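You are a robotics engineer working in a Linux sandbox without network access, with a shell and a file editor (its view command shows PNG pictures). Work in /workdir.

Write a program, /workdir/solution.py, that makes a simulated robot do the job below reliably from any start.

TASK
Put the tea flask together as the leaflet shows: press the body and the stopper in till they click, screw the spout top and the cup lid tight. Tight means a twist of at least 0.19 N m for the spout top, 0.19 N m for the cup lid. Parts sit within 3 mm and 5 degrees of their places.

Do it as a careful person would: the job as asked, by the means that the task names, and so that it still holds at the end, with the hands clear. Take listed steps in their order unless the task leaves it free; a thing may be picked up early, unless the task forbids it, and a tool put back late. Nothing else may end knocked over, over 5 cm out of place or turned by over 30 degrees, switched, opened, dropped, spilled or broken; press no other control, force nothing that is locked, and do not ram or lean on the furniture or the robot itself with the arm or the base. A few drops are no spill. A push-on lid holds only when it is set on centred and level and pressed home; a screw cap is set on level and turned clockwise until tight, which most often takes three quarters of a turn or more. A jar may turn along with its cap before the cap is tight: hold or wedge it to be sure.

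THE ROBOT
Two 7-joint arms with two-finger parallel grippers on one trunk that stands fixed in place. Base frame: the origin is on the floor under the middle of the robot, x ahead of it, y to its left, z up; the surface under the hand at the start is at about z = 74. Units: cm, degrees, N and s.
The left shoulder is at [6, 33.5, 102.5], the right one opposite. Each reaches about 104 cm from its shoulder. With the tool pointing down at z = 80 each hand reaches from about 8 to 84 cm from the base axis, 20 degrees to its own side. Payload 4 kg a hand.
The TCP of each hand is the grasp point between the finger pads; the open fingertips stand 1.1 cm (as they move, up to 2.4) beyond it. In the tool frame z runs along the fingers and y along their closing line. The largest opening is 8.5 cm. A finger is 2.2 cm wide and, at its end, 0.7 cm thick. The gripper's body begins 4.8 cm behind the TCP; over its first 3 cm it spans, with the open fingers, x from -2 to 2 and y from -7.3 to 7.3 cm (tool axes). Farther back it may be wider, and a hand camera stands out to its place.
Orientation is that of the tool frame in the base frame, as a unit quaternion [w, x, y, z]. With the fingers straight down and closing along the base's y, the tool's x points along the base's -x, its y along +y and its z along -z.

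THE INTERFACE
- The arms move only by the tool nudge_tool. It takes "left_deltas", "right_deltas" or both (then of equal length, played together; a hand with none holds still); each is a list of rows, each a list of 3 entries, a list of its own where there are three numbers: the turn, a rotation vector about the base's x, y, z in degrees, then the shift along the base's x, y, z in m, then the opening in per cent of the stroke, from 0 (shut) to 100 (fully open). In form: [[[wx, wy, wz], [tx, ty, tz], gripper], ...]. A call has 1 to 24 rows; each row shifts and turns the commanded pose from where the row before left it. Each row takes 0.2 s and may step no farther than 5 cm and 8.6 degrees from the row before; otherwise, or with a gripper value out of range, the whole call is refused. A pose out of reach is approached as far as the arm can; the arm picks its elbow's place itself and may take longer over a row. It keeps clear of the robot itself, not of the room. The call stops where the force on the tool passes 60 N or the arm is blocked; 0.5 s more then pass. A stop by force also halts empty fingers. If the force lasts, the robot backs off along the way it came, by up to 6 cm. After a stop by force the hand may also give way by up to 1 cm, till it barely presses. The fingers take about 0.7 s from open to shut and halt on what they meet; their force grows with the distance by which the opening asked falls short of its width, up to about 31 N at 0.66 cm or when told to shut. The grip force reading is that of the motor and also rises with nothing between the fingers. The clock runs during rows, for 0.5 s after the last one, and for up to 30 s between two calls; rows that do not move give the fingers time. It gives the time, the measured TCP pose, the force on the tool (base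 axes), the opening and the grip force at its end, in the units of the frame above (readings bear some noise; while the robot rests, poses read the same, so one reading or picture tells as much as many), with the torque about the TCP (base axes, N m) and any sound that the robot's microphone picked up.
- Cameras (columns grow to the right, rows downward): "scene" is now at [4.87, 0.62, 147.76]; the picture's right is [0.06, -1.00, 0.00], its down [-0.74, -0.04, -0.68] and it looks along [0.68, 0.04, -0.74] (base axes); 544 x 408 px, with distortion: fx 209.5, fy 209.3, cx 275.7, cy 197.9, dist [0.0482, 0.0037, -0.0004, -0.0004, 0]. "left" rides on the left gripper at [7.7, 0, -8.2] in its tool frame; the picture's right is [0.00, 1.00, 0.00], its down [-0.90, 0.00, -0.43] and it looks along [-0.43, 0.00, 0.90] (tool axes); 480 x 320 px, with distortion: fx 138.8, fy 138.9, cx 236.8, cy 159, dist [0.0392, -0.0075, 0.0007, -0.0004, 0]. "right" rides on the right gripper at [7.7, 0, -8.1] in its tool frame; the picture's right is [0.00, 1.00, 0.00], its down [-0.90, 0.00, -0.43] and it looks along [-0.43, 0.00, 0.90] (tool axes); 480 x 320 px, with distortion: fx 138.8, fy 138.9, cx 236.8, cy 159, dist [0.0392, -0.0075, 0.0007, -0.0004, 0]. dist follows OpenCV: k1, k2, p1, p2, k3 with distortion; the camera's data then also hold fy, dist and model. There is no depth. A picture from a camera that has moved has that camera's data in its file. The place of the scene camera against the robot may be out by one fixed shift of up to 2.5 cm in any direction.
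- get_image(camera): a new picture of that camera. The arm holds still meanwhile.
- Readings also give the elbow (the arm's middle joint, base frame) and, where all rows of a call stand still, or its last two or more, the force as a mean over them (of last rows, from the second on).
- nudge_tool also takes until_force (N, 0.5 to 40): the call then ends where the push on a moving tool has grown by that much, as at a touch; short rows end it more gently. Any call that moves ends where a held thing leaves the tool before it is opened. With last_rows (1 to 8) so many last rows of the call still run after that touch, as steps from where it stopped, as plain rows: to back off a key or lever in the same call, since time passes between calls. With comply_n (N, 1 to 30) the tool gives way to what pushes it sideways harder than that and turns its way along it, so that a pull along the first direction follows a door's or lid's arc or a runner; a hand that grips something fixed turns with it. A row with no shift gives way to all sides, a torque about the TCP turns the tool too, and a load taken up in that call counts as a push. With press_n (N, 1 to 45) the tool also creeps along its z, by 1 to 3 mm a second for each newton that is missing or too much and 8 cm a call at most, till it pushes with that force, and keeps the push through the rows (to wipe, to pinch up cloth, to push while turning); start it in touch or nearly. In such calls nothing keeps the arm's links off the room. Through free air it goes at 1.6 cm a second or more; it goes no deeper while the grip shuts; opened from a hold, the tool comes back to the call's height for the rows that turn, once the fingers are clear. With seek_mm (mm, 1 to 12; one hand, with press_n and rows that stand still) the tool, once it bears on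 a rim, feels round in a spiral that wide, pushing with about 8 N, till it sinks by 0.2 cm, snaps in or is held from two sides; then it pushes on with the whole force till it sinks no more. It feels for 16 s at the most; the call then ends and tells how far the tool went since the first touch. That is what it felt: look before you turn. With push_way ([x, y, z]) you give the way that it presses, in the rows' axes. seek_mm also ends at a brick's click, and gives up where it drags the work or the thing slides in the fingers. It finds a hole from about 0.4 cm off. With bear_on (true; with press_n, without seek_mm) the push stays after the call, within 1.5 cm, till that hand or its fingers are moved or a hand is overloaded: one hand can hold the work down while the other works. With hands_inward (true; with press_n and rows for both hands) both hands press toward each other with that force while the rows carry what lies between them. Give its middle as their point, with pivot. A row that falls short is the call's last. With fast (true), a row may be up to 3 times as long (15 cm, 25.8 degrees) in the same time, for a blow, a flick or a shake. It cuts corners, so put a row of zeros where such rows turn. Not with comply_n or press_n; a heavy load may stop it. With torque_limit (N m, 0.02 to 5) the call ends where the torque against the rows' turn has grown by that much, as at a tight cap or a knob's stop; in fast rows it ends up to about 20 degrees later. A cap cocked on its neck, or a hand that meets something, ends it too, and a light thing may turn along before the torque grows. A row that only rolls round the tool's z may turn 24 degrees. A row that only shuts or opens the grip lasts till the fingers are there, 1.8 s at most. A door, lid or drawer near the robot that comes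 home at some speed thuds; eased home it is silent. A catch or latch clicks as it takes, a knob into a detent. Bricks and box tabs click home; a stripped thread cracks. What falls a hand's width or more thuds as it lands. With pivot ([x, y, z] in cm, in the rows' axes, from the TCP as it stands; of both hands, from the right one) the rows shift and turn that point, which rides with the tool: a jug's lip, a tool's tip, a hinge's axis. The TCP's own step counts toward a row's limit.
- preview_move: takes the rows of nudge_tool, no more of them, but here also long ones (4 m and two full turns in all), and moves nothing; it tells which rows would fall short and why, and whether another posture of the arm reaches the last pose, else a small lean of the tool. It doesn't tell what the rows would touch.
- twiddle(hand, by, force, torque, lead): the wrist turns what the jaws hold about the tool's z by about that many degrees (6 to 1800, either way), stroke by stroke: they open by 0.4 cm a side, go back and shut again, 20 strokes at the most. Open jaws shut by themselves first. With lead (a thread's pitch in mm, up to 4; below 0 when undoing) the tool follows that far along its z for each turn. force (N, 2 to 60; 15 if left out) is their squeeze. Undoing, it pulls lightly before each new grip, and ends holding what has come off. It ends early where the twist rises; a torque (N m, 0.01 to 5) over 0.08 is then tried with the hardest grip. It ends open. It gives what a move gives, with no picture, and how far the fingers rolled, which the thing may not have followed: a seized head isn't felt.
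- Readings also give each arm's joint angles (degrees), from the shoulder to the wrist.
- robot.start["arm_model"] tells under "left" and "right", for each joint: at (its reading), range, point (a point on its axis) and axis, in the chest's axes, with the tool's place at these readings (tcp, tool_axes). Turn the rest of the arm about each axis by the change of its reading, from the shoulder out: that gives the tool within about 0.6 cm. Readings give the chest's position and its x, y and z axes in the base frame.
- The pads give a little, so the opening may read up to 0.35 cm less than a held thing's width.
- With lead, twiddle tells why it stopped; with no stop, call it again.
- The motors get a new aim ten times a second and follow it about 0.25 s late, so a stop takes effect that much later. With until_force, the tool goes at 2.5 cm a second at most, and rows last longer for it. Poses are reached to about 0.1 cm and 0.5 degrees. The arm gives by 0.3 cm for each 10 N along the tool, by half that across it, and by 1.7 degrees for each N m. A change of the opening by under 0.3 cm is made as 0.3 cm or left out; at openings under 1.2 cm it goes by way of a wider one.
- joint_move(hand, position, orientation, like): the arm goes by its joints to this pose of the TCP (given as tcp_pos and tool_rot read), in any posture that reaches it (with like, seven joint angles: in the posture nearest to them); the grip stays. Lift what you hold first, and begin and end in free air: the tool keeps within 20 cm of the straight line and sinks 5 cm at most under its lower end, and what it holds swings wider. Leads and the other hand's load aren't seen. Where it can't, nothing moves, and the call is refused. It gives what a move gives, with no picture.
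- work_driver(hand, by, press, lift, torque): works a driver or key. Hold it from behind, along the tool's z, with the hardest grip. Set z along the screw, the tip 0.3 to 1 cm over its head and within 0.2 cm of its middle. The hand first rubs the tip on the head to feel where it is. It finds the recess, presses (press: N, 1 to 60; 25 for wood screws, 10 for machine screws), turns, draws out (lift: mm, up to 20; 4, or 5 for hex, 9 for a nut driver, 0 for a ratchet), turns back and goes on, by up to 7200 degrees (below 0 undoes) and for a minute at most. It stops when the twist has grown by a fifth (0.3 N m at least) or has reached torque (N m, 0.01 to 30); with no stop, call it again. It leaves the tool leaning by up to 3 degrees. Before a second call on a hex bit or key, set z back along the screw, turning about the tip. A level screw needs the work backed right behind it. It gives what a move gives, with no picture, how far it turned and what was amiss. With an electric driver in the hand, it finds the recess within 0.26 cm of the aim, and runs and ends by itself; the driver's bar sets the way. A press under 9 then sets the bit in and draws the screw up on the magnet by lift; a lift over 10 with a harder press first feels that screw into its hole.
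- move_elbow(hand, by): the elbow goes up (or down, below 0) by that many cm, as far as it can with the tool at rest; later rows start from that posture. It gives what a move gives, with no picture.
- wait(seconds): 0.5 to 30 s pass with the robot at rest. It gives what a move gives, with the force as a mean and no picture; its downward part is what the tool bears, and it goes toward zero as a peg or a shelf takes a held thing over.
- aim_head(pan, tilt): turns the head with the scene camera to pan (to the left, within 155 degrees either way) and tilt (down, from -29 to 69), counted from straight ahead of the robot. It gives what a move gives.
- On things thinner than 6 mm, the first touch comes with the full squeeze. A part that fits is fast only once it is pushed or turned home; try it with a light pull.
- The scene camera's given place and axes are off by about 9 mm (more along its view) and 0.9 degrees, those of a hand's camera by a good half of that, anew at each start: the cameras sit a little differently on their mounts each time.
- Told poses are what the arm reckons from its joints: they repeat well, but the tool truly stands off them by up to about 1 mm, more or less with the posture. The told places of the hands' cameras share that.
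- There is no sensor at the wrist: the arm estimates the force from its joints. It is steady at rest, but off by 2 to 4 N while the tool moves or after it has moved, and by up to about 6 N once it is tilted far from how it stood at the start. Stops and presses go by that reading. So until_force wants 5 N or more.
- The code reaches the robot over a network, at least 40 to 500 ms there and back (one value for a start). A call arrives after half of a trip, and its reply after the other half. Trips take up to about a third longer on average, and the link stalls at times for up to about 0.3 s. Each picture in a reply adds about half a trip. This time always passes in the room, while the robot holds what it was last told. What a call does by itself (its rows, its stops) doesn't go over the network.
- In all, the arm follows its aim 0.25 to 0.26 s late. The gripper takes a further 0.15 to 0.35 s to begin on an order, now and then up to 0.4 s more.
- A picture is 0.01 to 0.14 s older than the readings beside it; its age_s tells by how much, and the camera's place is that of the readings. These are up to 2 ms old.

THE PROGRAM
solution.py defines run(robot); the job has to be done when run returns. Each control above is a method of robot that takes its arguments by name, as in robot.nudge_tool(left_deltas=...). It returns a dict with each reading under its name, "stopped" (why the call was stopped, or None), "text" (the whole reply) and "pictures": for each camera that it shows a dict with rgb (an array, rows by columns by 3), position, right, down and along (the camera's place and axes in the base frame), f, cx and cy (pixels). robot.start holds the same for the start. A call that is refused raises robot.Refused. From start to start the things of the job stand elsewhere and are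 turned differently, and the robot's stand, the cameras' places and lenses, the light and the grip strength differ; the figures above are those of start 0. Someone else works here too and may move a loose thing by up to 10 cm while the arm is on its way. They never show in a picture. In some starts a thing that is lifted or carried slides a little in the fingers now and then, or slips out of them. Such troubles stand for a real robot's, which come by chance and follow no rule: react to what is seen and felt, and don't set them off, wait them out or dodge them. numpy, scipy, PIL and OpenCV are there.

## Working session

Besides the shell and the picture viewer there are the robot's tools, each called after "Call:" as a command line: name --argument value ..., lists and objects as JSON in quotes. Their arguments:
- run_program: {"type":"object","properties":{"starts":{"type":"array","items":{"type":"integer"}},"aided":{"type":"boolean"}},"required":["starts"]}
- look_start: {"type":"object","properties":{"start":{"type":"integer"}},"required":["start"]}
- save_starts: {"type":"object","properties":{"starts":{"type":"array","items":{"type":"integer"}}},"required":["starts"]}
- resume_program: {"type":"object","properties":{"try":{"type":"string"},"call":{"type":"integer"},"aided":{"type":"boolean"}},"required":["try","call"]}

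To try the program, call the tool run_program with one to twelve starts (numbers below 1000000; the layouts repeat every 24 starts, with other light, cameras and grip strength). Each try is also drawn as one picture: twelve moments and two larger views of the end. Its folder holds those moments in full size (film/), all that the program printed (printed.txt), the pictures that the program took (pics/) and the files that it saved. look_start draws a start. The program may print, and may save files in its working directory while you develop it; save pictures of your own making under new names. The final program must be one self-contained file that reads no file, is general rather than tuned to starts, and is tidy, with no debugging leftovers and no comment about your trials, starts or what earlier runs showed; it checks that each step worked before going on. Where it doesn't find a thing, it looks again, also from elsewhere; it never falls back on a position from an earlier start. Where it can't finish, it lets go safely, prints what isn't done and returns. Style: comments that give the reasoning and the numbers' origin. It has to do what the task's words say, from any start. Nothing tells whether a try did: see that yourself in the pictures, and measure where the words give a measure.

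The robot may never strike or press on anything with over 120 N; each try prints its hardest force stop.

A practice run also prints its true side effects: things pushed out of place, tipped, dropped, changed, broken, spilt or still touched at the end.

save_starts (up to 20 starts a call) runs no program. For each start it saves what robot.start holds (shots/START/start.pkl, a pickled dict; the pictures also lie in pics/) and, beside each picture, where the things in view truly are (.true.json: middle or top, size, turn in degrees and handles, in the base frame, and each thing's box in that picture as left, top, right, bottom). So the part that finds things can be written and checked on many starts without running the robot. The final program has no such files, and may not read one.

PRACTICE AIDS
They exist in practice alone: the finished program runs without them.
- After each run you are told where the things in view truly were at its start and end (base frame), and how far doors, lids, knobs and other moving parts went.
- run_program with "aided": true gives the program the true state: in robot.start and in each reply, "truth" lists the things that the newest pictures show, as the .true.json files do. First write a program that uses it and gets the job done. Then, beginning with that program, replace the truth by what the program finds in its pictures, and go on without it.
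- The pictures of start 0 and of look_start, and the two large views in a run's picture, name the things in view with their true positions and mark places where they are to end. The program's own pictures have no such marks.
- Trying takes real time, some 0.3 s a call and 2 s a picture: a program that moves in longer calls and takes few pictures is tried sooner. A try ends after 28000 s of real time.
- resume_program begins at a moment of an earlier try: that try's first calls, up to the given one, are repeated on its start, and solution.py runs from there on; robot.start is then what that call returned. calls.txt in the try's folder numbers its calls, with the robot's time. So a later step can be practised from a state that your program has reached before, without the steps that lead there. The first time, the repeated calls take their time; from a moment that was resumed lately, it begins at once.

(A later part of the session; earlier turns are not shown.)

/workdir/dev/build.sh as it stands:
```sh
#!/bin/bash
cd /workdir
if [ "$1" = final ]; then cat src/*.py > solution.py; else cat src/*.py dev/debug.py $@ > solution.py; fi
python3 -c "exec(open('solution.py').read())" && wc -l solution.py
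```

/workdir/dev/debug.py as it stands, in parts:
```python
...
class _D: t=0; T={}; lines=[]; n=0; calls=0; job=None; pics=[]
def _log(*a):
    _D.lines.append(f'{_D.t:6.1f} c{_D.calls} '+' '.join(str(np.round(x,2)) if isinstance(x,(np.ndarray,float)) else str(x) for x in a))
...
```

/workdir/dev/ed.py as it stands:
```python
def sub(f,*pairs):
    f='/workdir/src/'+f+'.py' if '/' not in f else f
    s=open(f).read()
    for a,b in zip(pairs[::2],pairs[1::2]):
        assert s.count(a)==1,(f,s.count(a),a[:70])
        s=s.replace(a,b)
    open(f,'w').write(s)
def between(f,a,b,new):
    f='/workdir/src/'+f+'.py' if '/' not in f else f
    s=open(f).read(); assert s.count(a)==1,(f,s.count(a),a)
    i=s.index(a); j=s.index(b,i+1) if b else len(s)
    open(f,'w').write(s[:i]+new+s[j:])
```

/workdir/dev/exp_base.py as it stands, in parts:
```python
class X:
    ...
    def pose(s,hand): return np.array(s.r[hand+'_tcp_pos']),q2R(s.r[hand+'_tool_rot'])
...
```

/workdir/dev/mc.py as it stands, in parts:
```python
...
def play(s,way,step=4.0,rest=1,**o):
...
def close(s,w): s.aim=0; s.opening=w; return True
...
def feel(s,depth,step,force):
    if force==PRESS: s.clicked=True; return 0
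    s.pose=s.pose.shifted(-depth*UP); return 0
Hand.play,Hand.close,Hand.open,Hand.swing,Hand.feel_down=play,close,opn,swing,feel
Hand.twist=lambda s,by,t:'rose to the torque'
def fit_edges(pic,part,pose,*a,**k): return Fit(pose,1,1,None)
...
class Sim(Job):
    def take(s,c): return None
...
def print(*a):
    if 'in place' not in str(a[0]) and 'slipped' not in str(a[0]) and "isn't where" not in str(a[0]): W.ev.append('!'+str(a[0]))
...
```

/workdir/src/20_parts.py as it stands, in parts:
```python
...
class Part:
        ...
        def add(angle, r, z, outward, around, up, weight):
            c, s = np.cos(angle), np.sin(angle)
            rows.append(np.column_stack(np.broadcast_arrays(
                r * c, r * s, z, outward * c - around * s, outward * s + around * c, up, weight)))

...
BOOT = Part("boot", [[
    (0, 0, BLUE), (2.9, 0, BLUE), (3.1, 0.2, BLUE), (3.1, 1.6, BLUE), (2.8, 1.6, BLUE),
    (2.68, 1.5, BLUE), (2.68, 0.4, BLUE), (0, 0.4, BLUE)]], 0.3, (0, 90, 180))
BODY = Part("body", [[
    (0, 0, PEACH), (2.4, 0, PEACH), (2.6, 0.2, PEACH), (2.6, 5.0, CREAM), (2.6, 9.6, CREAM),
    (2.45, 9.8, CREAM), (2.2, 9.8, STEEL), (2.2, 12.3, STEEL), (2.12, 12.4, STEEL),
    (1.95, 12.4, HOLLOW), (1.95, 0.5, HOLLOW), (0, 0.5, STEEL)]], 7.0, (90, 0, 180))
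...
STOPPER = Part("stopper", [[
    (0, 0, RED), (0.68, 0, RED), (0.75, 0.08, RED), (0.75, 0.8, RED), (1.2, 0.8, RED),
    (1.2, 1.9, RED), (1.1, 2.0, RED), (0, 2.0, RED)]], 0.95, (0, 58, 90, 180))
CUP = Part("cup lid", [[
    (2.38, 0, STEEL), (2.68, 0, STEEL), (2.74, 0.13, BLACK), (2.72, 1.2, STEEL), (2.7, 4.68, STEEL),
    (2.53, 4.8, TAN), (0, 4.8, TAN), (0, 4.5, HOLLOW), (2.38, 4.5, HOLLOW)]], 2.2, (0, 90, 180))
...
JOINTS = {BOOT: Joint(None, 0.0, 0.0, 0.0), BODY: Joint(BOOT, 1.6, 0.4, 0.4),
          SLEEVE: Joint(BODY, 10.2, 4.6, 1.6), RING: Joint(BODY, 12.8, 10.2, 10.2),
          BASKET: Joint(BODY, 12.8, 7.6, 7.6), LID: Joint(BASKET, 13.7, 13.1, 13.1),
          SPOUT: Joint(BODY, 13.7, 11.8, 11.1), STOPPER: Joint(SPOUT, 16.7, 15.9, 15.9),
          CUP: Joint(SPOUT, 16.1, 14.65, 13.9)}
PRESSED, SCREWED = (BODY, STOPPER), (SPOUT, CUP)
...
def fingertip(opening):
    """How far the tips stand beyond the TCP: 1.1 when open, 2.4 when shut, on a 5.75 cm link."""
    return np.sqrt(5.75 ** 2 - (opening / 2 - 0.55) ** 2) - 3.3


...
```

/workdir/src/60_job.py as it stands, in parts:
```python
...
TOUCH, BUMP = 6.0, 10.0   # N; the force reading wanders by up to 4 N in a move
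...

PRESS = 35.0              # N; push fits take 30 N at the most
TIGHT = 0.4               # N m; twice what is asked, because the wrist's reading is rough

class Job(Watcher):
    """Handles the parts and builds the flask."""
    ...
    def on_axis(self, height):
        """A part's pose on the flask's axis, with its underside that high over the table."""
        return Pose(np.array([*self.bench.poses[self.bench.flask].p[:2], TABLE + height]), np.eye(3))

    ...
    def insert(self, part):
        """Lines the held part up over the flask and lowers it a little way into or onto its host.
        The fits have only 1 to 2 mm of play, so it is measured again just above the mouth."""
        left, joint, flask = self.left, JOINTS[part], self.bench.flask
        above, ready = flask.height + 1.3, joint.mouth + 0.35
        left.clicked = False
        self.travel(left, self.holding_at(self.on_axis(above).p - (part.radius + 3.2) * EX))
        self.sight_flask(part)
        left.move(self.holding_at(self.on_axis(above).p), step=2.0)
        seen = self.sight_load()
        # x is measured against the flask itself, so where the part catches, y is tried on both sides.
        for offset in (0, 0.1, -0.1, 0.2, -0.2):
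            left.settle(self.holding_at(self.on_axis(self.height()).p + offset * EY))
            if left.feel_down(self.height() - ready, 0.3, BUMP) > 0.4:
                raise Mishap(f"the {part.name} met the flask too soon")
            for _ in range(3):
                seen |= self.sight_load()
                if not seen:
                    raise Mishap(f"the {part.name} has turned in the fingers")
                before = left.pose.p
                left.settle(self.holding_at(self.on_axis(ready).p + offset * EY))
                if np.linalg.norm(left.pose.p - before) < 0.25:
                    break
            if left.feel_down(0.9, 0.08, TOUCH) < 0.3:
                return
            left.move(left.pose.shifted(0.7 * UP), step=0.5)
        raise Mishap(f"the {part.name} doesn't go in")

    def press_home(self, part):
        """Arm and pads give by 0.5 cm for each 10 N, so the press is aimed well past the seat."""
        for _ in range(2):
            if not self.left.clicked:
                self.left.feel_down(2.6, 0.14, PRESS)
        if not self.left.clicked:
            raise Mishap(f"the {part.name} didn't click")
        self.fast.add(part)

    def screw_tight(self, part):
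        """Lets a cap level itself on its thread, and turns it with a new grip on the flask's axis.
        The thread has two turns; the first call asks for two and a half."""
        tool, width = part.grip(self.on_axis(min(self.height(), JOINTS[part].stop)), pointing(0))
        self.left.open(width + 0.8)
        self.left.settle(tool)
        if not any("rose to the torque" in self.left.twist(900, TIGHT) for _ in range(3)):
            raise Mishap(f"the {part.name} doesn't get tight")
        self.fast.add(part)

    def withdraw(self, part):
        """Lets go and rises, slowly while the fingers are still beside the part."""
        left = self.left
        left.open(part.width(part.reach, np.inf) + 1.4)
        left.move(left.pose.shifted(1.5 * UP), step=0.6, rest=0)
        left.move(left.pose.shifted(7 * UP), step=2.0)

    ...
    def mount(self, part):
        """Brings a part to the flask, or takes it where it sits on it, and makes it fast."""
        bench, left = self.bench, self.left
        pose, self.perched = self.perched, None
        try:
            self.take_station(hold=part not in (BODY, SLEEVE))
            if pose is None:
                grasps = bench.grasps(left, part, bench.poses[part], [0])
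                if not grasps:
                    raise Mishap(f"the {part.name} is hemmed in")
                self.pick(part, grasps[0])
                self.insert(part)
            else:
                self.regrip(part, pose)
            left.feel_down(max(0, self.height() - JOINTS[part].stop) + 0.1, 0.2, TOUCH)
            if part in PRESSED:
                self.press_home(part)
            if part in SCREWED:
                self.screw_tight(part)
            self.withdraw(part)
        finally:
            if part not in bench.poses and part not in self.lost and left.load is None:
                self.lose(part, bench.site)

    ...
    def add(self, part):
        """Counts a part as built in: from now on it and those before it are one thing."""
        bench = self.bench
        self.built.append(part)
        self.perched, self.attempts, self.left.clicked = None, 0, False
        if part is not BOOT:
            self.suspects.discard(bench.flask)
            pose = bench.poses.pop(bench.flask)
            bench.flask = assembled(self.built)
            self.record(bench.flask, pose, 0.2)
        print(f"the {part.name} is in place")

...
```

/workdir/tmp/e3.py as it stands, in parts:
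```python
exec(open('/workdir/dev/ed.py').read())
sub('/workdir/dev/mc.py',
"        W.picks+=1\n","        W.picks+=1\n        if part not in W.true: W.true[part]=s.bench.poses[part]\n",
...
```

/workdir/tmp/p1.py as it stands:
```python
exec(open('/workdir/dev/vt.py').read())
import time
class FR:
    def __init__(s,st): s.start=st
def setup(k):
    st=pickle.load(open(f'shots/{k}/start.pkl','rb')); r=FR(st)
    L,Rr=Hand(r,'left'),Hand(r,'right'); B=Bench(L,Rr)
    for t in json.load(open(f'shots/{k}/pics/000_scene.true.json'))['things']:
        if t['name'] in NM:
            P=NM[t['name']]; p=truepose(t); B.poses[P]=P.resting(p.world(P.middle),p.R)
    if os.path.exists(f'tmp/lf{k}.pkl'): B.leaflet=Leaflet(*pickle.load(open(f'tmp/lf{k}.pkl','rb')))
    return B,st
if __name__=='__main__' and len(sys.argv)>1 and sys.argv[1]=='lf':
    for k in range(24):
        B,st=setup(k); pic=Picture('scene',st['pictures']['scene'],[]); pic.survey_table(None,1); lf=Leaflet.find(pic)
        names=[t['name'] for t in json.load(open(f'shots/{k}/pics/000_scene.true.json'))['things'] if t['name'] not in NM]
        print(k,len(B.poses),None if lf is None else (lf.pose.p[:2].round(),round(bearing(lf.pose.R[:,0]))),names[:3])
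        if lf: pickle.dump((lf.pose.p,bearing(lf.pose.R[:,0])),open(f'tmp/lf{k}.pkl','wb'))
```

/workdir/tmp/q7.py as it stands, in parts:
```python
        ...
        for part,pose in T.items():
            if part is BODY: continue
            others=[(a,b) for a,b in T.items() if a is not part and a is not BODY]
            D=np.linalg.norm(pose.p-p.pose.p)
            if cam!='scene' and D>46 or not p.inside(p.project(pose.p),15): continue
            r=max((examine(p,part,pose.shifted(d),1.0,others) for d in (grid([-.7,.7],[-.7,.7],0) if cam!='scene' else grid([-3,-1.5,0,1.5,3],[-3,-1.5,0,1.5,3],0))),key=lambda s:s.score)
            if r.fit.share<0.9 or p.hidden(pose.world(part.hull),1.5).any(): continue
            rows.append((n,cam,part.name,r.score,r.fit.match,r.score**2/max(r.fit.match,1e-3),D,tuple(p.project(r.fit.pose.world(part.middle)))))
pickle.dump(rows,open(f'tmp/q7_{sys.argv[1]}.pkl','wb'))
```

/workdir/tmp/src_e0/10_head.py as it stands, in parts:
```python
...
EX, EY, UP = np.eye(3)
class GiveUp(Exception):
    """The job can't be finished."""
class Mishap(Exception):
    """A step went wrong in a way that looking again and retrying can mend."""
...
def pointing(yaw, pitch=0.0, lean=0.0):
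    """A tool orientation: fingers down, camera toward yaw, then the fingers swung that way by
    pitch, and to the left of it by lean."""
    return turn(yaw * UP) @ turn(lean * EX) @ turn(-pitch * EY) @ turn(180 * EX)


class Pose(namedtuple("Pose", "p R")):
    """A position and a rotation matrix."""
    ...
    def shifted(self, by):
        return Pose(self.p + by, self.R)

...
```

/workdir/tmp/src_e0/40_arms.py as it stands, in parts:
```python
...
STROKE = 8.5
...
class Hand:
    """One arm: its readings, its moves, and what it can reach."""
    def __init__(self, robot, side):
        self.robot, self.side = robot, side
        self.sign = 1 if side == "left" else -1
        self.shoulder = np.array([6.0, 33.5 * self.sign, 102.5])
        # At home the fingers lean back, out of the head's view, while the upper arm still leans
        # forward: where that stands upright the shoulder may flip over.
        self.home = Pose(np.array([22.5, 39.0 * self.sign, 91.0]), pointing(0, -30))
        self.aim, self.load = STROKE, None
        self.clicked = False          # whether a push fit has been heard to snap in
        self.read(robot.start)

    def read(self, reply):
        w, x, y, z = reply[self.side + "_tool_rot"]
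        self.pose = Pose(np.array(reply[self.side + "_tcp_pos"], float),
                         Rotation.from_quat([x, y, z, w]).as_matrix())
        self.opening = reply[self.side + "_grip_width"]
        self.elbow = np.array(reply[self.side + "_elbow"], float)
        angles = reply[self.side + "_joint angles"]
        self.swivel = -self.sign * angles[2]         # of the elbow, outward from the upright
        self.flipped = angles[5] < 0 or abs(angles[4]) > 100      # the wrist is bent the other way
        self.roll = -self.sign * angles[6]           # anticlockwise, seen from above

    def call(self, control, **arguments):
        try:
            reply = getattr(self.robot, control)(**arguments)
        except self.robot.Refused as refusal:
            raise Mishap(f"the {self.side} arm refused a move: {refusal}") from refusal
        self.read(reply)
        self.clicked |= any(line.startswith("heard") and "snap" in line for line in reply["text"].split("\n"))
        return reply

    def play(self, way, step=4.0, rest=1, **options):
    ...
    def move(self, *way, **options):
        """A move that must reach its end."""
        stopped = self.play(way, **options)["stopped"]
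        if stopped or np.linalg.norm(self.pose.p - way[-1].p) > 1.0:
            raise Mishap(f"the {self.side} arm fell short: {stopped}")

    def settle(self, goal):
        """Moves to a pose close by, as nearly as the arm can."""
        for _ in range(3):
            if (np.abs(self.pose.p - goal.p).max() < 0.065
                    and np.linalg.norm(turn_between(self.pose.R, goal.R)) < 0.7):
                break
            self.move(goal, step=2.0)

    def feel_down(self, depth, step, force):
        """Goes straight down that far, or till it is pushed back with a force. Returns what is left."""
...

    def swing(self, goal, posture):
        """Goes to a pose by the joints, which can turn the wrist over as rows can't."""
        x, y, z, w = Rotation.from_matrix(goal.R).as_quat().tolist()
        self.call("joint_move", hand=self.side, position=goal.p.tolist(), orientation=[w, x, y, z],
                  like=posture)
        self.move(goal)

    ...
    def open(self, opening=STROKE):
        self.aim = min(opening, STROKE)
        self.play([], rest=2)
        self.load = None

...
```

```bash
cd /workdir; grep -h -o "heard: [a-z, ]*" runs/*/log.txt | sort | uniq -c; grep -l "heard: .*pop" runs/*/log.txt; grep "heard: .*pop" runs/*/log.txt | sed 's/stopped in.*\[/[/' | cut -c1-200; head -5 runs/041_start4010/calls.txt; grep -l pop runs/*/calls.txt runs/*/printed.txt; ls runs | cut -c1-3 | uniq -c | tr '\n' ' '
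```

```text
      1 heard: pop
      3 heard: pop, snap
     84 heard: snap
     29 heard: snap, pop
     12 heard: thud
runs/019_start4/log.txt
runs/023_start0/log.txt
runs/023_start15/log.txt
runs/023_start21/log.txt
runs/023_start22/log.txt
runs/023_start23/log.txt
runs/023_start4/log.txt
runs/024_start24/log.txt
runs/024_start32/log.txt
runs/024_start33/log.txt
runs/024_start35/log.txt
runs/024_start36/log.txt
runs/024_start44/log.txt
runs/024_start45/log.txt
runs/024_start47/log.txt
runs/025_start29/log.txt
runs/025_start34/log.txt
runs/025_start37/log.txt
runs/025_start43/log.txt
runs/025_start46/log.txt
runs/025_start55/log.txt
runs/027_start1012/log.txt
runs/027_start1018/log.txt
runs/033_start2026/log.txt
runs/033_start2046/log.txt
runs/033_start2061/log.txt
runs/033_start2086/log.txt
runs/033_start2088/log.txt
runs/033_start2094/log.txt
runs/043_start4100/log.txt
runs/043_start4101/log.txt
runs/043_start4102/log.txt
runs/043_start4104/log.txt
runs/019_start4/log.txt:1101.0 c462    . joint r 0  [22.53, -38.99, 91.0] F [2.9, 0.1, 0.1] w 8.5 q [-9, 18, 2, 124, 5, 68, 8]  ['heard: pop']
runs/023_start0/log.txt: 898.6 c375    . nudge l 20 {'until_force': 35.0} [43.2, -5.48, 92.98] F [-0.5, 0.7, 0.9] w 2.32 q [47, 36, 2, 78, -2, 66, -44] ['heard: pop, snap']
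runs/023_start15/log.txt: 733.5 c308    . nudge l 20 {'until_force': 35.0} [42.99, -5.23, 93.15] F [-0.2, -1.4, 1.9] w 2.41 q [51, 35, 9, 79, -6, 66, -41] ['heard: snap, pop']
runs/023_start21/log.txt: 728.8 c306    . nudge l 20 {'until_force': 35.0} [43.03, -5.38, 92.87] F [-3.3, 4.6, 35.9] w 2.3 q [45, 35, -2, 79, 1, 64, -47]  ['heard: snap, pop']
runs/023_start22/log.txt: 829.3 c334    . nudge l 20 {'until_force': 35.0} [42.94, -5.37, 93.32] F [1.7, -2.2, 1.2] w 2.31 q [45, 35, -2, 78, 1, 66, -47] ['heard: snap, pop']
runs/023_start23/log.txt: 947.6 c351    . nudge l 20 {'until_force': 35.0} [43.0, -5.5, 92.94] F [1.1, 0.4, 3.0] w 2.31 q [47, 35, 1, 79, 0, 65, -47] ['heard: snap, pop']
runs/023_start4/log.txt: 621.4 c270    . nudge l 20 {'until_force': 35.0} [42.61, -4.25, 92.88] F [-3.7, 3.3, 33.4] w 2.42 q [48, 34, 4, 82, -2, 64, -44]  ['heard: snap, pop']
runs/024_start24/log.txt: 755.9 c302    . nudge l 20 {'until_force': 35.0} [42.93, -5.3, 92.89] F [-4.3, 5.4, 34.6] w 2.35 q [48, 35, 4, 80, -2, 64, -44]  ['heard: snap, pop']
runs/024_start32/log.txt: 666.0 c287    . nudge l 20 {'until_force': 35.0} [42.95, -4.9, 92.89] F [-0.8, 0.8, 2.0] w 2.34 q [46, 35, 0, 80, 0, 65, -45] ['heard: snap, pop']
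runs/024_start33/log.txt: 686.2 c287    . nudge l 20 {'until_force': 35.0} [42.92, -5.28, 93.1] F [-0.3, 1.9, 1.6] w 2.31 q [45, 35, -1, 79, 1, 65, -46] ['heard: snap, pop']
runs/024_start35/log.txt: 693.5 c275    . nudge l 20 {'until_force': 35.0} [43.18, -5.54, 92.96] F [-0.8, 1.2, 2.2] w 2.32 q [47, 36, 1, 78, 0, 66, -46] ['heard: pop, snap']
runs/024_start36/log.txt: 735.7 c297    . nudge l 20 {'until_force': 35.0} [43.27, -5.66, 92.87] F [-2.9, 7.0, 37.4] w 2.39 q [46, 36, 1, 78, 0, 65, -46]  ['heard: snap, pop']
runs/024_start44/log.txt: 607.1 c271    . nudge l 20 {'until_force': 35.0} [43.3, -5.16, 92.84] F [-5.7, 4.3, 34.1] w 2.39 q [48, 35, 5, 80, -3, 64, -43]  ['heard: snap, pop']
runs/024_start45/log.txt: 683.4 c280    . nudge l 20 {'until_force': 35.0} [42.96, -5.09, 92.96] F [-1.2, 0.3, 3.3] w 2.31 q [45, 35, -1, 80, 1, 65, -47] ['heard: snap, pop']
runs/024_start47/log.txt: 669.0 c287    . nudge l 20 {'until_force': 35.0} [42.99, -5.16, 92.85] F [-4.0, 3.7, 34.1] w 2.4 q [44, 35, -4, 80, 3, 64, -48]  ['heard: snap, pop']
runs/025_start29/log.txt: 694.8 c276    . nudge l 20 {'until_force': 35.0} [43.07, -5.19, 92.94] F [-1.6, 0.9, 1.9] w 2.32 q [45, 35, -1, 80, 1, 64, -46] ['heard: snap, pop']
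runs/025_start34/log.txt: 729.9 c298    . nudge l 20 {'until_force': 35.0} [43.06, -5.19, 92.92] F [-1.4, 3.4, 2.0] w 2.32 q [45, 36, 0, 78, -1, 66, -45] ['heard: snap, pop']
runs/025_start37/log.txt: 678.2 c291    . nudge l 20 {'until_force': 35.0} [43.29, -5.81, 93.06] F [-2.3, 0.7, 1.5] w 2.35 q [47, 36, 2, 78, -1, 66, -46] ['heard: pop, snap']
runs/025_start43/log.txt: 697.8 c269    . nudge l 20 {'until_force': 35.0} [42.95, -5.08, 93.26] F [2.7, 0.8, 2.6] w 2.31 q [45, 35, -1, 79, 0, 66, -46] ['heard: snap, pop']
runs/025_start46/log.txt: 703.2 c304    . nudge l 20 {'until_force': 35.0} [42.97, -5.16, 93.07] F [-7.2, 5.6, 35.6] w 2.37 q [44, 35, -2, 80, 2, 64, -47]  ['heard: snap, pop']
runs/025_start55/log.txt: 578.3 c254    . nudge l 20 {'until_force': 35.0} [42.9, -4.9, 93.23] F [-1.2, -0.4, 3.5] w 2.4 q [46, 34, 1, 80, 0, 64, -45] ['heard: snap, pop']
runs/027_start1012/log.txt: 699.8 c289    . nudge l 20 {'until_force': 35.0} [42.78, -5.03, 93.16] F [1.5, -1.2, -0.2] w 2.4 q [48, 35, 3, 80, -2, 65, -44] ['heard: snap, pop']
runs/027_start1018/log.txt: 670.6 c293    . nudge l 20 {'until_force': 35.0} [42.91, -5.11, 93.25] F [-0.4, -0.8, 0.5] w 2.32 q [45, 35, -1, 79, 1, 65, -46] ['heard: snap, pop']
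runs/033_start2026/log.txt: 671.2 c313    . nudge l 20 {'until_force': 35.0} [43.34, -5.33, 92.94] F [-4.0, 6.4, 35.2] w 2.35 q [46, 36, 1, 79, 0, 65, -46]  ['heard: snap, pop']
runs/033_start2046/log.txt: 714.0 c326    . nudge l 20 {'until_force': 35.0} [42.87, -5.45, 92.9] F [-4.6, 6.7, 35.7] w 2.32 q [46, 35, -1, 79, 1, 64, -47]  ['heard: snap, pop']
runs/033_start2061/log.txt: 681.5 c293    . nudge l 20 {'until_force': 35.0} [42.86, -5.06, 93.25] F [0.9, -3.9, 4.7] w 2.39 q [43, 36, -4, 78, 1, 67, -47] ['heard: snap, pop']
runs/033_start2086/log.txt:1197.2 c463    . nudge l 20 {'until_force': 35.0} [43.06, -5.52, 93.22] F [-1.8, 1.1, 2.0] w 2.39 q [45, 35, -2, 79, 1, 65, -47] ['heard: snap, pop']
runs/033_start2088/log.txt: 792.0 c351    . nudge l 20 {'until_force': 35.0} [43.37, -5.53, 92.9] F [-3.8, 4.1, 36.9] w 2.32 q [49, 36, 5, 79, -3, 65, -43]  ['heard: snap, pop']
runs/033_start2094/log.txt: 717.9 c318    . nudge l 20 {'until_force': 35.0} [43.46, -5.11, 92.87] F [-2.0, 3.2, 32.2] w 2.36 q [45, 35, -1, 80, 1, 64, -46]  ['heard: snap, pop']
runs/043_start4100/log.txt: 885.7 c377    . nudge l 20 {'until_force': 35.0} [43.17, -5.1, 93.26] F [-0.8, -0.7, 5.3] w 2.4 q [47, 35, 3, 79, -2, 66, -44] ['heard: snap, pop']
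runs/043_start4101/log.txt: 970.1 c399    . nudge l 20 {'until_force': 35.0} [43.12, -5.2, 92.93] F [-1.7, 0.4, 1.8] w 2.35 q [46, 35, 1, 80, 0, 64, -46] ['heard: snap, pop']
runs/043_start4102/log.txt:1137.9 c444    . nudge l 20 {'until_force': 35.0} [43.18, -5.06, 93.01] F [-0.4, -0.8, 0.3] w 2.3 q [47, 35, 2, 80, -1, 65, -45] ['heard: snap, pop']
runs/043_start4104/log.txt: 935.1 c392    . nudge l 20 {'until_force': 35.0} [44.2, -15.51, 92.95] F [-4.4, 5.0, 31.9] w 2.34 q [55, 47, 8, 57, -6, 76, -48]  ['heard: snap, pop']
1 7.0 s joint_move
2 8.0 s nudge_tool
3 15.5 s joint_move
4 16.5 s nudge_tool
5 17.6 s aim_head
      1 002       1 004       1 005       1 006       1 007       2 008       1 009       1 010       1 011       1 012      10 013       2 014       2 015       2 016       1 017       1 018       4 019       1 020       1 021       1 022      12 023      12 024      12 025      12 026       3 027      12 033       8 034      12 035      12 036      12 037      10 038       3 039       1 040      12 041       6 042       6 043 
```

```bash
cd /workdir; grep -h "heard: .*snap" runs/*/log.txt | grep -v "until_force': 35" | cut -c1-170 | head; cat > dev/exp15.py <<'EOF'


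# test: presses in small steps, to learn the click forces and what pops
_X={}
def _heard(rep): return ' '.join(l for l in rep['text'].split('\n') if l.startswith('heard'))
def _row(h,d,rest=2):
    g=float(100*h.aim/STROKE)
    return h.call('nudge_tool',**{h.side+'_deltas':[[[0,0,0],[x/100 for x in d],g]]+rest*[[[0,0,0],[0,0,0],g]]})
def _state(s,tag):
    s.take('right'); T=_D.T
    print(tag,{p.name[-4:]:(T[p]['centre'][2],T[p]['tilt']) for p in (BOOT,BODY,STOPPER) if p in T})
def _steps(s,tag,top=35):
    L=s.left; n=0; out=[]; f0=np.array(_row(L,[0,0,0])['left_force']); p0=L.pose.p
    while n<24:
        rep=_row(L,[0,0,-0.1]); n+=1; F=np.array(rep['left_force'])-f0
        _log('STEP',n,F,L.pose.p-p0,np.array(rep['left_ft_torque']),'R',np.array(rep['right_force']),_heard(rep))
        if _heard(rep): out.append((n,F.round().tolist(),_heard(rep)[7:]))
        if F[2]>top: break
    print(tag,out,'end',n,F.round())
    for k in range(0,n,3):
        rep=_row(L,[0,0,0.1*min(3,n-k)]); _log('BACK',k,np.array(rep['left_force'])-f0,L.pose.p-p0,_heard(rep))
        if _heard(rep): print('  back',k,_heard(rep))
def _press(s,part):
    _steps(s,part.name); s.fast.add(part)
    if part is STOPPER:
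        L,R=s.left,s.right; at=L.pose; _state(s,'pressed')
        L.open(4.0); L.move(L.pose.shifted(3*UP),step=1.0)
        r0=R.pose; R.move(r0.shifted(1.0*UP),step=0.3); _state(s,'lifted'); R.move(r0,step=0.3); _state(s,'down')
        L.settle(at); L.close(2.4); _steps(s,'again'); _state(s,'pressed')
        L.open(4.0); L.move(L.pose.shifted(3*UP),step=1.0)
        R.move(r0.shifted(1.0*UP),step=0.3); _state(s,'lifted'); R.move(r0,step=0.3)
        L.settle(at); L.close(2.4); out=[]
        for n in range(14):
            rep=_row(L,[0,0,0.1]); out.append((round(rep['left_force'][2]),_heard(rep)) if _heard(rep) else round(rep['left_force'][2]))
        print('pull',out); _state(s,'pulled')
        raise GiveUp('test over')
Job.press_home=_press
Job.let_go=lambda s:None
EOF
dev/build.sh dev/exp15.py
```

```text
 382.0 c166    . nudge l 10 {'press_n': 35.0} [43.33, -5.2, 82.86] F [-3.1, 6.1, 33.7] w 5.08 q [40, 43, -10, 86, 10, 51, -54]  ['heard: snap']
2150 solution.py
```

Call:
run_program --starts '[43,33,4101]' --aided true

```text
start 43: the program ran to its end; ended at 996 s after 447 calls; force stops 0; side effects: fl body is still touched; fl stopper is still touched; picture: runs/044_start43/film.png
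truly, at the start (base frame, cm): flask boot middle [52.7, 16.7, 74.8], turned 58.0 degrees; cork sleeve middle [66.2, 2.0, 76.4], turned 69.0 degrees; carry ring middle [54.2, 7.2, 74.4], turned 175.0 degrees; tea basket middle [55.9, -6.0, 77.0], turned 113.0 degrees; strainer lid middle [47.2, -12.8, 75.0], turned -28.0 degrees; flask body middle [70.4, 18.7, 76.6], turned 55.0 degrees; spout top middle [84.0, 21.8, 76.8], turned 63.0 degrees; stopper middle [62.6, -17.6, 75.0], turned -30.0 degrees; cup lid middle [65.3, -10.5, 76.4], turned 10.0 degrees
truly, at the end (base frame, cm): flask boot middle [42.8, -5.0, 74.8], turned 24.0 degrees; cork sleeve middle [42.9, -4.9, 78.0], turned 92.0 degrees; carry ring middle [41.4, -5.0, 84.6], turned -176.0 degrees; strainer lid middle [43.0, -4.8, 88.2], turned 23.0 degrees; flask body middle [42.9, -4.9, 80.6], turned -97.0 degrees; spout top middle [42.9, -4.9, 87.9], turned 102.0 degrees; stopper middle [42.9, -4.8, 92.4], turned -105.0 degrees; cup lid middle [44.9, 24.7, 76.4], turned 44.0 degrees
451 body [(14, [-1.0, 0.0, 20.0], 'snap')] end 24 [-2.  1. 27.]
629 the strainer lid slipped out of the fingers
889 stopper [(13, [-3.0, 2.0, 16.0], 'snap')] end 24 [-5.  3. 30.]
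901 pressed {'boot': (75.0, 0), 'body': (80.8, 0), 'pper': (91.0, 1)}
907 lifted {'boot': (75.8, 0), 'body': (81.6, 0), 'pper': (91.9, 0)}
910 down {'boot': (74.8, 0), 'body': (80.6, 0), 'pper': (90.9, 0)}
950 again [] end 24 [-4.  6. 34.]
961   back 18 heard: pop
962 pressed {'boot': (74.8, 0), 'body': (80.6, 0), 'pper': (91.0, 1)}
968 lifted {'boot': (75.8, 0), 'body': (81.6, 0), 'pper': (92.0, 0)}
995 pull [2, 1, 1, 1, 1, 1, 0, 1, 0, 0, 0, 0, 0, 0]
995 pulled {'boot': (74.8, 0), 'body': (80.6, 0), 'pper': (92.4, 0)}
995 stopped: test over; not done: stopper, cup lid
cpu 54 pics 89 calls 447

start 33: the program ran to its end; ended at 827 s after 421 calls; force stops 0; side effects: fl body is still touched; fl stopper is still touched; picture: runs/044_start33/film.png
truly, at the start (base frame, cm): flask boot middle [72.6, 10.6, 74.8], turned 111.0 degrees; cork sleeve middle [48.8, 4.4, 76.4], turned 136.0 degrees; carry ring middle [75.9, 33.1, 74.4], turned -14.0 degrees; tea basket middle [72.4, -12.0, 77.0], turned 47.0 degrees; strainer lid middle [65.4, -35.1, 75.0], turned -66.0 degrees; flask body middle [60.4, 15.9, 76.6], turned -2.0 degrees; spout top middle [58.9, -3.2, 76.8], turned 135.0 degrees; stopper middle [49.3, -11.7, 75.0], turned -98.0 degrees; cup lid middle [71.0, -1.1, 76.4], turned -45.0 degrees
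truly, at the end (base frame, cm): flask boot middle [42.9, -5.0, 74.8], turned 37.0 degrees; cork sleeve middle [42.8, -5.1, 78.0], turned -153.0 degrees; carry ring middle [44.3, -5.5, 84.6], turned -17.0 degrees; strainer lid middle [42.9, -5.0, 88.2], turned 39.0 degrees; flask body middle [42.9, -5.1, 80.6], turned -107.0 degrees; spout top middle [42.9, -5.1, 87.9], turned 163.0 degrees; stopper middle [42.9, -5.0, 92.3], turned -167.0 degrees; cup lid middle [64.5, 26.5, 76.4], turned -41.0 degrees
394 body [(14, [-2.0, 2.0, 19.0], 'snap')] end 24 [-1.  1. 29.]
567 the strainer lid slipped out of the fingers
737 stopper [(16, [-5.0, 3.0, 25.0], 'snap')] end 23 [-6.  4. 36.]
747 pressed {'boot': (74.8, 0), 'body': (80.6, 0), 'pper': (90.9, 1)}
752 lifted {'boot': (75.8, 0), 'body': (81.6, 0), 'pper': (91.9, 0)}
754 down {'boot': (74.8, 0), 'body': (80.6, 0), 'pper': (90.9, 0)}
787 again [] end 23 [-5.  4. 36.]
797 pressed {'boot': (74.8, 0), 'body': (80.6, 0), 'pper': (90.9, 1)}
802 lifted {'boot': (75.8, 0), 'body': (81.6, 0), 'pper': (91.9, 0)}
827 pull [0, -2, -3, -5, -8, -10, -12, -13, -14, -15, (0, 'heard: pop'), 0, 1, 0]
827 pulled {'boot': (74.8, 0), 'body': (80.6, 0), 'pper': (92.3, 0)}
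827 stopped: test over; not done: stopper, cup lid
cpu 45 pics 82 calls 421

start 4101: the program ran to its end; ended at 862 s after 430 calls; force stops 0; side effects: fl body is still touched; fl stopper is still touched; picture: runs/044_start4101/film.png
truly, at the start (base frame, cm): flask boot middle [61.7, -16.6, 74.8], turned 167.0 degrees; cork sleeve middle [49.6, -2.4, 76.4], turned -106.0 degrees; carry ring middle [57.3, 26.3, 74.4], turned 104.0 degrees; tea basket middle [70.0, -18.3, 77.0], turned -68.0 degrees; strainer lid middle [62.1, -29.3, 75.0], turned 99.0 degrees; flask body middle [63.8, 4.6, 76.6], turned 156.0 degrees; spout top middle [34.3, -19.5, 76.8], turned -177.0 degrees; stopper middle [49.7, -20.5, 75.0], turned 82.0 degrees; cup lid middle [61.7, -6.9, 76.4], turned 114.0 degrees
truly, at the end (base frame, cm): flask boot middle [42.8, -5.1, 74.8], turned 145.0 degrees; cork sleeve middle [42.8, -5.1, 78.0], turned -71.0 degrees; carry ring middle [41.3, -4.7, 84.6], turned 163.0 degrees; strainer lid middle [42.8, -5.3, 88.2], turned 102.0 degrees; flask body middle [42.8, -5.1, 80.6], turned 162.0 degrees; spout top middle [42.8, -5.2, 87.9], turned -81.0 degrees; stopper middle [42.8, -5.2, 92.4], turned 74.0 degrees; cup lid middle [61.7, -6.9, 76.4], turned 114.0 degrees
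414 body [(13, [-0.0, 2.0, 13.0], 'snap')] end 24 [-1.  2. 26.]
768 stopper [(18, [-4.0, 4.0, 26.0], 'snap')] end 24 [-5.  5. 32.]
779 pressed {'boot': (75.0, 0), 'body': (80.8, 0), 'pper': (91.1, 1)}
785 lifted {'boot': (75.8, 0), 'body': (81.6, 0), 'pper': (91.9, 0)}
787 down {'boot': (74.8, 0), 'body': (80.6, 0), 'pper': (90.9, 0)}
823 again [] end 24 [-4.  4. 32.]
833   back 21 heard: pop
833 pressed {'boot': (74.8, 0), 'body': (80.6, 0), 'pper': (91.1, 1)}
838 lifted {'boot': (75.8, 0), 'body': (81.6, 0), 'pper': (92.0, 0)}
862 pull [-1, -1, -1, -1, -2, -2, -2, -1, -1, -1, -2, -1, -2, -2]
862 pulled {'boot': (74.8, 0), 'body': (80.6, 0), 'pper': (92.4, 0)}
862 stopped: test over; not done: stopper, cup lid
cpu 51 pics 83 calls 430
```

```bash
cd /workdir; grep 'STEP\|BACK\|PRINT' runs/044_start4101/log.txt | awk '/the spout top is in place/{f=1} f' | cut -c8-130 | sed 's/  */ /g' | awk 'NR<36 || (NR>58 && NR<74)'; grep -A12 'PRINT the spout top is in' runs/044_start4101/log.txt >/dev/null; grep ' nudge ' runs/044_start4101/log.txt | awk '$1>815 && $1<838' | cut -c1-110 | sed 's/  */ /g' | tail -14
```

```text
c311 PRINT the spout top is in place
c334 STEP 1 [-0.3 -0.3 2.1] [ 0.01 0. -0.01] [0.03 0.13 0.08] R [ 0.3 -4.4 0.3] 
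c335 STEP 2 [-0.5 -0.1 4.1] [ 0.01 -0.01 -0.02] [0.02 0.16 0.08] R [ 0.6 -4.5 0.2] 
c336 STEP 3 [-0.8 0.3 5.7] [ 0.02 -0.02 -0.03] [0.02 0.15 0.08] R [ 0.9 -4.6 0.2] 
c337 STEP 4 [-1. 0.6 7.4] [ 0.04 -0.04 -0.03] [0.04 0.19 0.07] R [ 1.1 -4.9 0.2] 
c338 STEP 5 [-1. 0.7 7.2] [ 0.05 -0.04 -0.03] [0.02 0.17 0.07] R [ 1.2 -5.1 0.3] 
c339 STEP 6 [-1.1 1.2 10.4] [ 0.07 -0.08 -0.04] [0.09 0.12 0.08] R [ 1.3 -5.5 0.1] 
c340 STEP 7 [-1. 1.3 10.4] [ 0.07 -0.08 -0.04] [0.06 0.14 0.08] R [ 1.1 -5.8 0.1] 
c341 STEP 8 [-1.9 1.1 13.5] [ 0.09 -0.1 -0.05] [0.16 0.13 0.08] R [ 1.5 -6.1 0.2] 
c342 STEP 9 [-1.7 0.9 13.4] [ 0.09 -0.1 -0.05] [0.17 0.14 0.08] R [ 1.6 -6.1 0.1] 
c343 STEP 10 [-1.8 1.2 14.2] [ 0.09 -0.09 -0.05] [0.05 0.12 0.06] R [ 1.6 -5.9 0.2] 
c344 STEP 11 [-2. 1.3 15.7] [ 0.1 -0.09 -0.05] [0.05 0.14 0.06] R [ 1.6 -6. -0.1] 
c345 STEP 12 [-2.2 1.7 17.2] [ 0.1 -0.1 -0.06] [0.06 0.16 0.06] R [ 1.8 -6.1 0.2] 
c346 STEP 13 [-2.5 2. 18.7] [ 0.11 -0.11 -0.06] [0.08 0.17 0.05] R [ 2.3 -6.4 0.1] 
c347 STEP 14 [-2.9 2.3 20.4] [ 0.12 -0.12 -0.06] [0.1 0.15 0.06] R [ 2.4 -6.5 0.2] 
c348 STEP 15 [-3.3 2.8 22.1] [ 0.12 -0.13 -0.06] [0.1 0.15 0.05] R [ 2.3 -6.7 0.1] 
c349 STEP 16 [-3.8 3.2 23.6] [ 0.13 -0.14 -0.06] [0.13 0.14 0.05] R [ 2.7 -6.9 0.1] 
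c350 STEP 17 [-4. 3.5 25.3] [ 0.14 -0.16 -0.06] [0.14 0.16 0.06] R [ 2.7 -7.2 0.2] 
c351 STEP 18 [-4.1 3.8 26. ] [ 0.17 -0.12 -0.17] [0.22 0.16 0.05] R [ 3. -7.7 0.2] heard: snap
c352 STEP 19 [-4.5 3.7 27.6] [ 0.18 -0.13 -0.16] [0.25 0.13 0.05] R [ 3.2 -7.7 0.4] 
c353 STEP 20 [-3.6 4.2 29.1] [ 0.16 -0.15 -0.16] [0.24 0.14 0.05] R [ 3. -8. 0.2] 
c354 STEP 21 [-4.6 4.6 30.5] [ 0.2 -0.17 -0.17] [0.24 0.17 0.02] R [ 3.5 -8.7 0.2] 
c355 STEP 22 [-4.6 4.1 31.2] [ 0.2 -0.16 -0.18] [0.24 0.1 0.03] R [ 3.2 -8.7 0.3] 
c356 STEP 23 [-4. 3.8 29.6] [ 0.19 -0.15 -0.45] [ 0.18 0.05 -0.03] R [ 3. -8.5 0.2] 
c357 STEP 24 [-4.6 4.7 31.9] [ 0.2 -0.17 -0.46] [ 0.16 0.06 -0.03] R [ 3.5 -8.6 0.2] 
c357 PRINT stopper [(18, [-4.0, 4.0, 26.0], 'snap')] end 24 [-5. 5. 32.]
c358 BACK 0 [-3.7 3.7 27.4] [ 0.19 -0.15 -0.45] 
c359 BACK 3 [-3.1 3.7 22.7] [ 0.18 -0.16 -0.45] 
c360 BACK 6 [-2.3 2.8 18.2] [ 0.16 -0.14 -0.45] 
c361 BACK 9 [-2.4 2.1 13.6] [ 0.17 -0.12 -0.44] 
c362 BACK 12 [-0.7 1.2 8.3] [ 0.11 -0.08 -0.44] 
c363 BACK 15 [-0.5 0.2 3.6] [ 0.1 -0.03 -0.43] 
c364 BACK 18 [ 0.6 0.4 -1.8] [ 0.04 -0.01 -0.4 ] 
c365 BACK 21 [ 1.4 0.2 -7.6] [ 0.09 0.01 -0.22] 
c366 PRINT pressed {'boot': (75.0, 0), 'body': (80.8, 0), 'pper': (91.1, 1)}
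c397 STEP 22 [-3.7 3.6 30.6] [ 0.15 -0.19 -0.24] [0.17 0.23 0.15] R [ 3.9 -7.7 -3.4] 
c398 STEP 23 [-3.8 3.6 30.5] [ 0.15 -0.2 -0.24] [0.16 0.2 0.16] R [ 4. -7.6 -3.4] 
c399 STEP 24 [-3.9 3.9 31.8] [ 0.16 -0.21 -0.25] [0.18 0.22 0.16] R [ 4.3 -7.7 -3.3] 
c399 PRINT again [] end 24 [-4. 4. 32.]
c400 BACK 0 [-3.5 3.5 29.2] [ 0.15 -0.2 -0.25] 
c401 BACK 3 [-2.7 2.4 24.4] [ 0.14 -0.19 -0.25] 
c402 BACK 6 [-2.8 1.9 19.8] [ 0.16 -0.17 -0.24] 
c403 BACK 9 [-2.2 1.7 15.2] [ 0.15 -0.17 -0.24] 
c404 BACK 12 [-1.4 0.3 10.8] [ 0.13 -0.11 -0.23] 
c405 BACK 15 [-0.9 -0.3 6.3] [ 0.1 -0.09 -0.23] 
c406 BACK 18 [ 1. -0.9 2.1] [ 0.04 -0.04 -0.21] 
c407 BACK 21 [-0.2 -0.7 -1.3] [ 0.02 0. -0.03] heard: pop
c407 PRINT back 21 heard: pop
c408 PRINT pressed {'boot': (74.8, 0), 'body': (80.6, 0), 'pper': (91.1, 1)}
c412 PRINT lifted {'boot': (75.8, 0), 'body': (81.6, 0), 'pper': (92.0, 0)}
 818.8 c396 . nudge l 3 [42.84, -5.35, 92.93] F [-2.3, 4.1, 29.0] w 2.31 q [45, 35, -2, 80, 2, 64, -47] 
 820.1 c397 . nudge l 3 [42.84, -5.35, 92.92] F [-2.4, 4.0, 31.1] w 2.31 q [45, 35, -2, 80, 2, 64, -47] 
 821.4 c398 . nudge l 3 [42.84, -5.36, 92.92] F [-2.5, 4.0, 31.0] w 2.31 q [45, 35, -2, 80, 2, 64, -47] 
 822.7 c399 . nudge l 3 [42.85, -5.37, 92.91] F [-2.6, 4.3, 32.3] w 2.31 q [45, 35, -2, 80, 2, 64, -48] 
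 824.0 c400 . nudge l 3 [42.84, -5.36, 92.91] F [-2.2, 3.9, 29.7] w 2.31 q [45, 35, -2, 80, 2, 64, -48] 
 825.3 c401 . nudge l 3 [42.83, -5.35, 92.91] F [-1.4, 2.8, 24.9] w 2.31 q [45, 35, -2, 80, 2, 64, -48] 
 826.6 c402 . nudge l 3 [42.85, -5.33, 92.92] F [-1.5, 2.3, 20.3] w 2.31 q [45, 35, -2, 79, 2, 65, -47] 
 827.9 c403 . nudge l 3 [42.84, -5.33, 92.92] F [-0.9, 2.1, 15.7] w 2.31 q [45, 35, -2, 79, 2, 65, -47] 
 829.2 c404 . nudge l 3 [42.82, -5.27, 92.93] F [-0.1, 0.7, 11.3] w 2.31 q [45, 35, -2, 79, 2, 65, -47] 
 830.5 c405 . nudge l 3 [42.79, -5.25, 92.93] F [0.4, 0.1, 6.8] w 2.31 q [45, 35, -2, 79, 2, 65, -47] 
 831.8 c406 . nudge l 3 [42.73, -5.2, 92.95] F [2.3, -0.5, 2.6] w 2.31 q [45, 35, -2, 79, 2, 65, -47] 
 833.1 c407 . nudge l 3 [42.71, -5.16, 93.13] F [1.1, -0.3, -0.8] w 2.31 q [45, 35, -2, 79, 1, 66, -47] [
 835.0 c409 . nudge l 2 [42.71, -5.17, 93.17] F [1.3, -0.3, -0.7] w 3.99 q [45, 35, -2, 79, 1, 66, -47] 
 836.7 c410 . nudge l 5 [42.71, -5.17, 96.15] F [0.7, -0.1, -2.2] w 3.99 q [45, 34, -2, 76, 1, 70, -47] 
```

```bash
cd /workdir; python3 - <<'EOF'
import pickle,glob,collections
C=collections.Counter()
for r in sorted(glob.glob('runs/0[2-4]*/pics.pkl')):
    if r[5:8]=='044': continue
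    D=pickle.load(open(r,'rb')); log=open(r[:-8]+'log.txt').read()
    if not D or 'truth' not in D[-1] or 'cup lid is in place' not in log: continue
    t=D[-1]['truth']
    if 'stopper' in t: C[('pop' if ' pop' in log else 'quiet',t['body']['centre'][2],t['stopper']['centre'][2])]+=1
print(C)
EOF
cat > tmp/e4.py <<'EOF'
exec(open('/workdir/dev/ed.py').read())
sub('40_arms',
'''        self.clicked = False          # whether a push fit has been heard to snap in
''',
'''        self.heard = set()            # a push fit snaps as it closes, and pops if it springs open
''',
'''        self.elbow = np.array(''',
'''        self.push = reply[self.side + "_force"][2]
        self.elbow = np.array(''',
'''        self.clicked |= any(line.startswith("heard") and "snap" in line for line in reply["text"].split("\\n"))
''',
'''        self.heard |= {sound for line in reply["text"].split("\\n") if line.startswith("heard")
                       for sound in ("snap", "pop") if sound in line}
''',
'''    def swing(self, goal, posture):
''',
'''    def press(self, force, until_snap):
        """Pushes down in steps of 3 N till it has a force, and eases off. Under the load the arm gives
        way outward too, which would pry at the work, so each step leads its aim against that."""
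        start, led = self.pose.p, np.zeros(3)
        for _ in range(20):
            step = np.round([*(start - self.pose.p)[:2], -0.2], 1)
            self.play([self.pose.shifted(step)], rest=2)
            led += step
            if self.push > force or (until_snap and "snap" in self.heard):
                break
        self.play([self.pose.shifted(self.pose.p - start - led)], step=0.3)

    def swing(self, goal, posture):
''')
sub('60_job',
'''PRESS = 35.0              # N; push fits take 30 N at the most
''','''PRESS = 33.0              # N; push fits take 30 N at the most, and the reading may be off by 3
''',
'''        left.clicked = False
''','''        left.heard.discard("snap")
''',
'''        self.perched, self.attempts, self.left.clicked = None, 0, False
''','''        self.perched, self.attempts = None, 0
''',
'''            if part in PRESSED:
                self.press_home(part)
            if part in SCREWED:
                self.screw_tight(part)
            self.withdraw(part)
''','''            if part is BODY:
                self.press_home(part)
            if part in SCREWED:
                self.screw_tight(part)
            self.withdraw(part)
            if part is STOPPER or (part is CUP and self.sprung()):
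                self.press_on_top(part)
''')
between('60_job','    def press_home(self, part):','    def screw_tight','''    def sprung(self):
        return "pop" in self.left.heard | self.right.heard

    def press_home(self, part):
        """Presses no harder than it takes to click. If a fit has been heard to spring open, there is
        no telling which, so then the whole force is used, which closes them all."""
        left = self.left
        for _ in range(4):
            whole = self.sprung()
            left.heard.discard("pop")
            self.right.heard.clear()
            left.press(PRESS, until_snap=not whole)
            if not self.sprung() and ("snap" in left.heard or part not in PRESSED):
                self.fast.add(part)
                return
        raise Mishap(f"the {part.name} doesn't click")

    def press_on_top(self, part):
        """Presses with the shut fingertips. Unlike a grip, they can't pry a part out as they ease off."""
        left = self.left
        left.close(0)
        tool = Pose(self.on_axis(JOINTS[part].seat + part.height + fingertip(0) + 1.2).p, pointing(0))
        left.move(tool, step=2.0)
        left.settle(tool)
        left.feel_down(1.2, 0.2, TOUCH)
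        self.press_home(part)
        left.move(left.pose.shifted(6 * UP), step=1.5)

''')
sub('/workdir/dev/mc.py',
"    if force==PRESS: s.clicked=True; return 0\n","",
"Hand.twist=","Hand.press=lambda s,force,until_snap:s.heard.add('snap')\nHand.twist=")
EOF
python3 tmp/e4.py; awk 'length>110' src/*.py; grep -n clicked src/*.py dev/debug.py
cat > dev/exp16.py <<'EOF'


# test: reports each press; after the stopper, presses again with the whole force, then tries boot and stopper by a pull
_X={}
_pr=Hand.press
def _press(s,force,until_snap):
    n=len(_D.lines); p=s.pose.p; _pr(s,force,until_snap); out=[]
    for l in _D.lines[n:]:
        F=l.split(' F ')[1].split(' w ')[0]
        if 'heard' in l: out.append(F+l.split('heard')[1])
    print('  press',len(_D.lines)-n-1,out,'top',_D.lines[-2].split(' F ')[1].split(' w ')[0],'end',F,(s.pose.p-p).round(2))
Hand.press=_press
def _state(s,tag):
    s.take('right'); T=_D.T
    print('  '+tag,[(T[p]['centre'][2],T[p]['tilt']) for p in (BOOT,BODY,STOPPER) if p in T])
_top=Job.press_on_top
def _on_top(s,part):
    _top(s,part); _state(s,'pressed')
    s.right.heard.add('pop'); _top(s,part); _state(s,'again')
    if part is STOPPER: s.right.heard.add('pop')
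Job.press_on_top=_on_top
EOF
dev/build.sh dev/exp16.py
```

```text
Counter({('pop', 80.6, 90.9): 30, ('quiet', 80.6, 90.9): 23, ('pop', 80.7, 91.0): 2})
2168 solution.py
```

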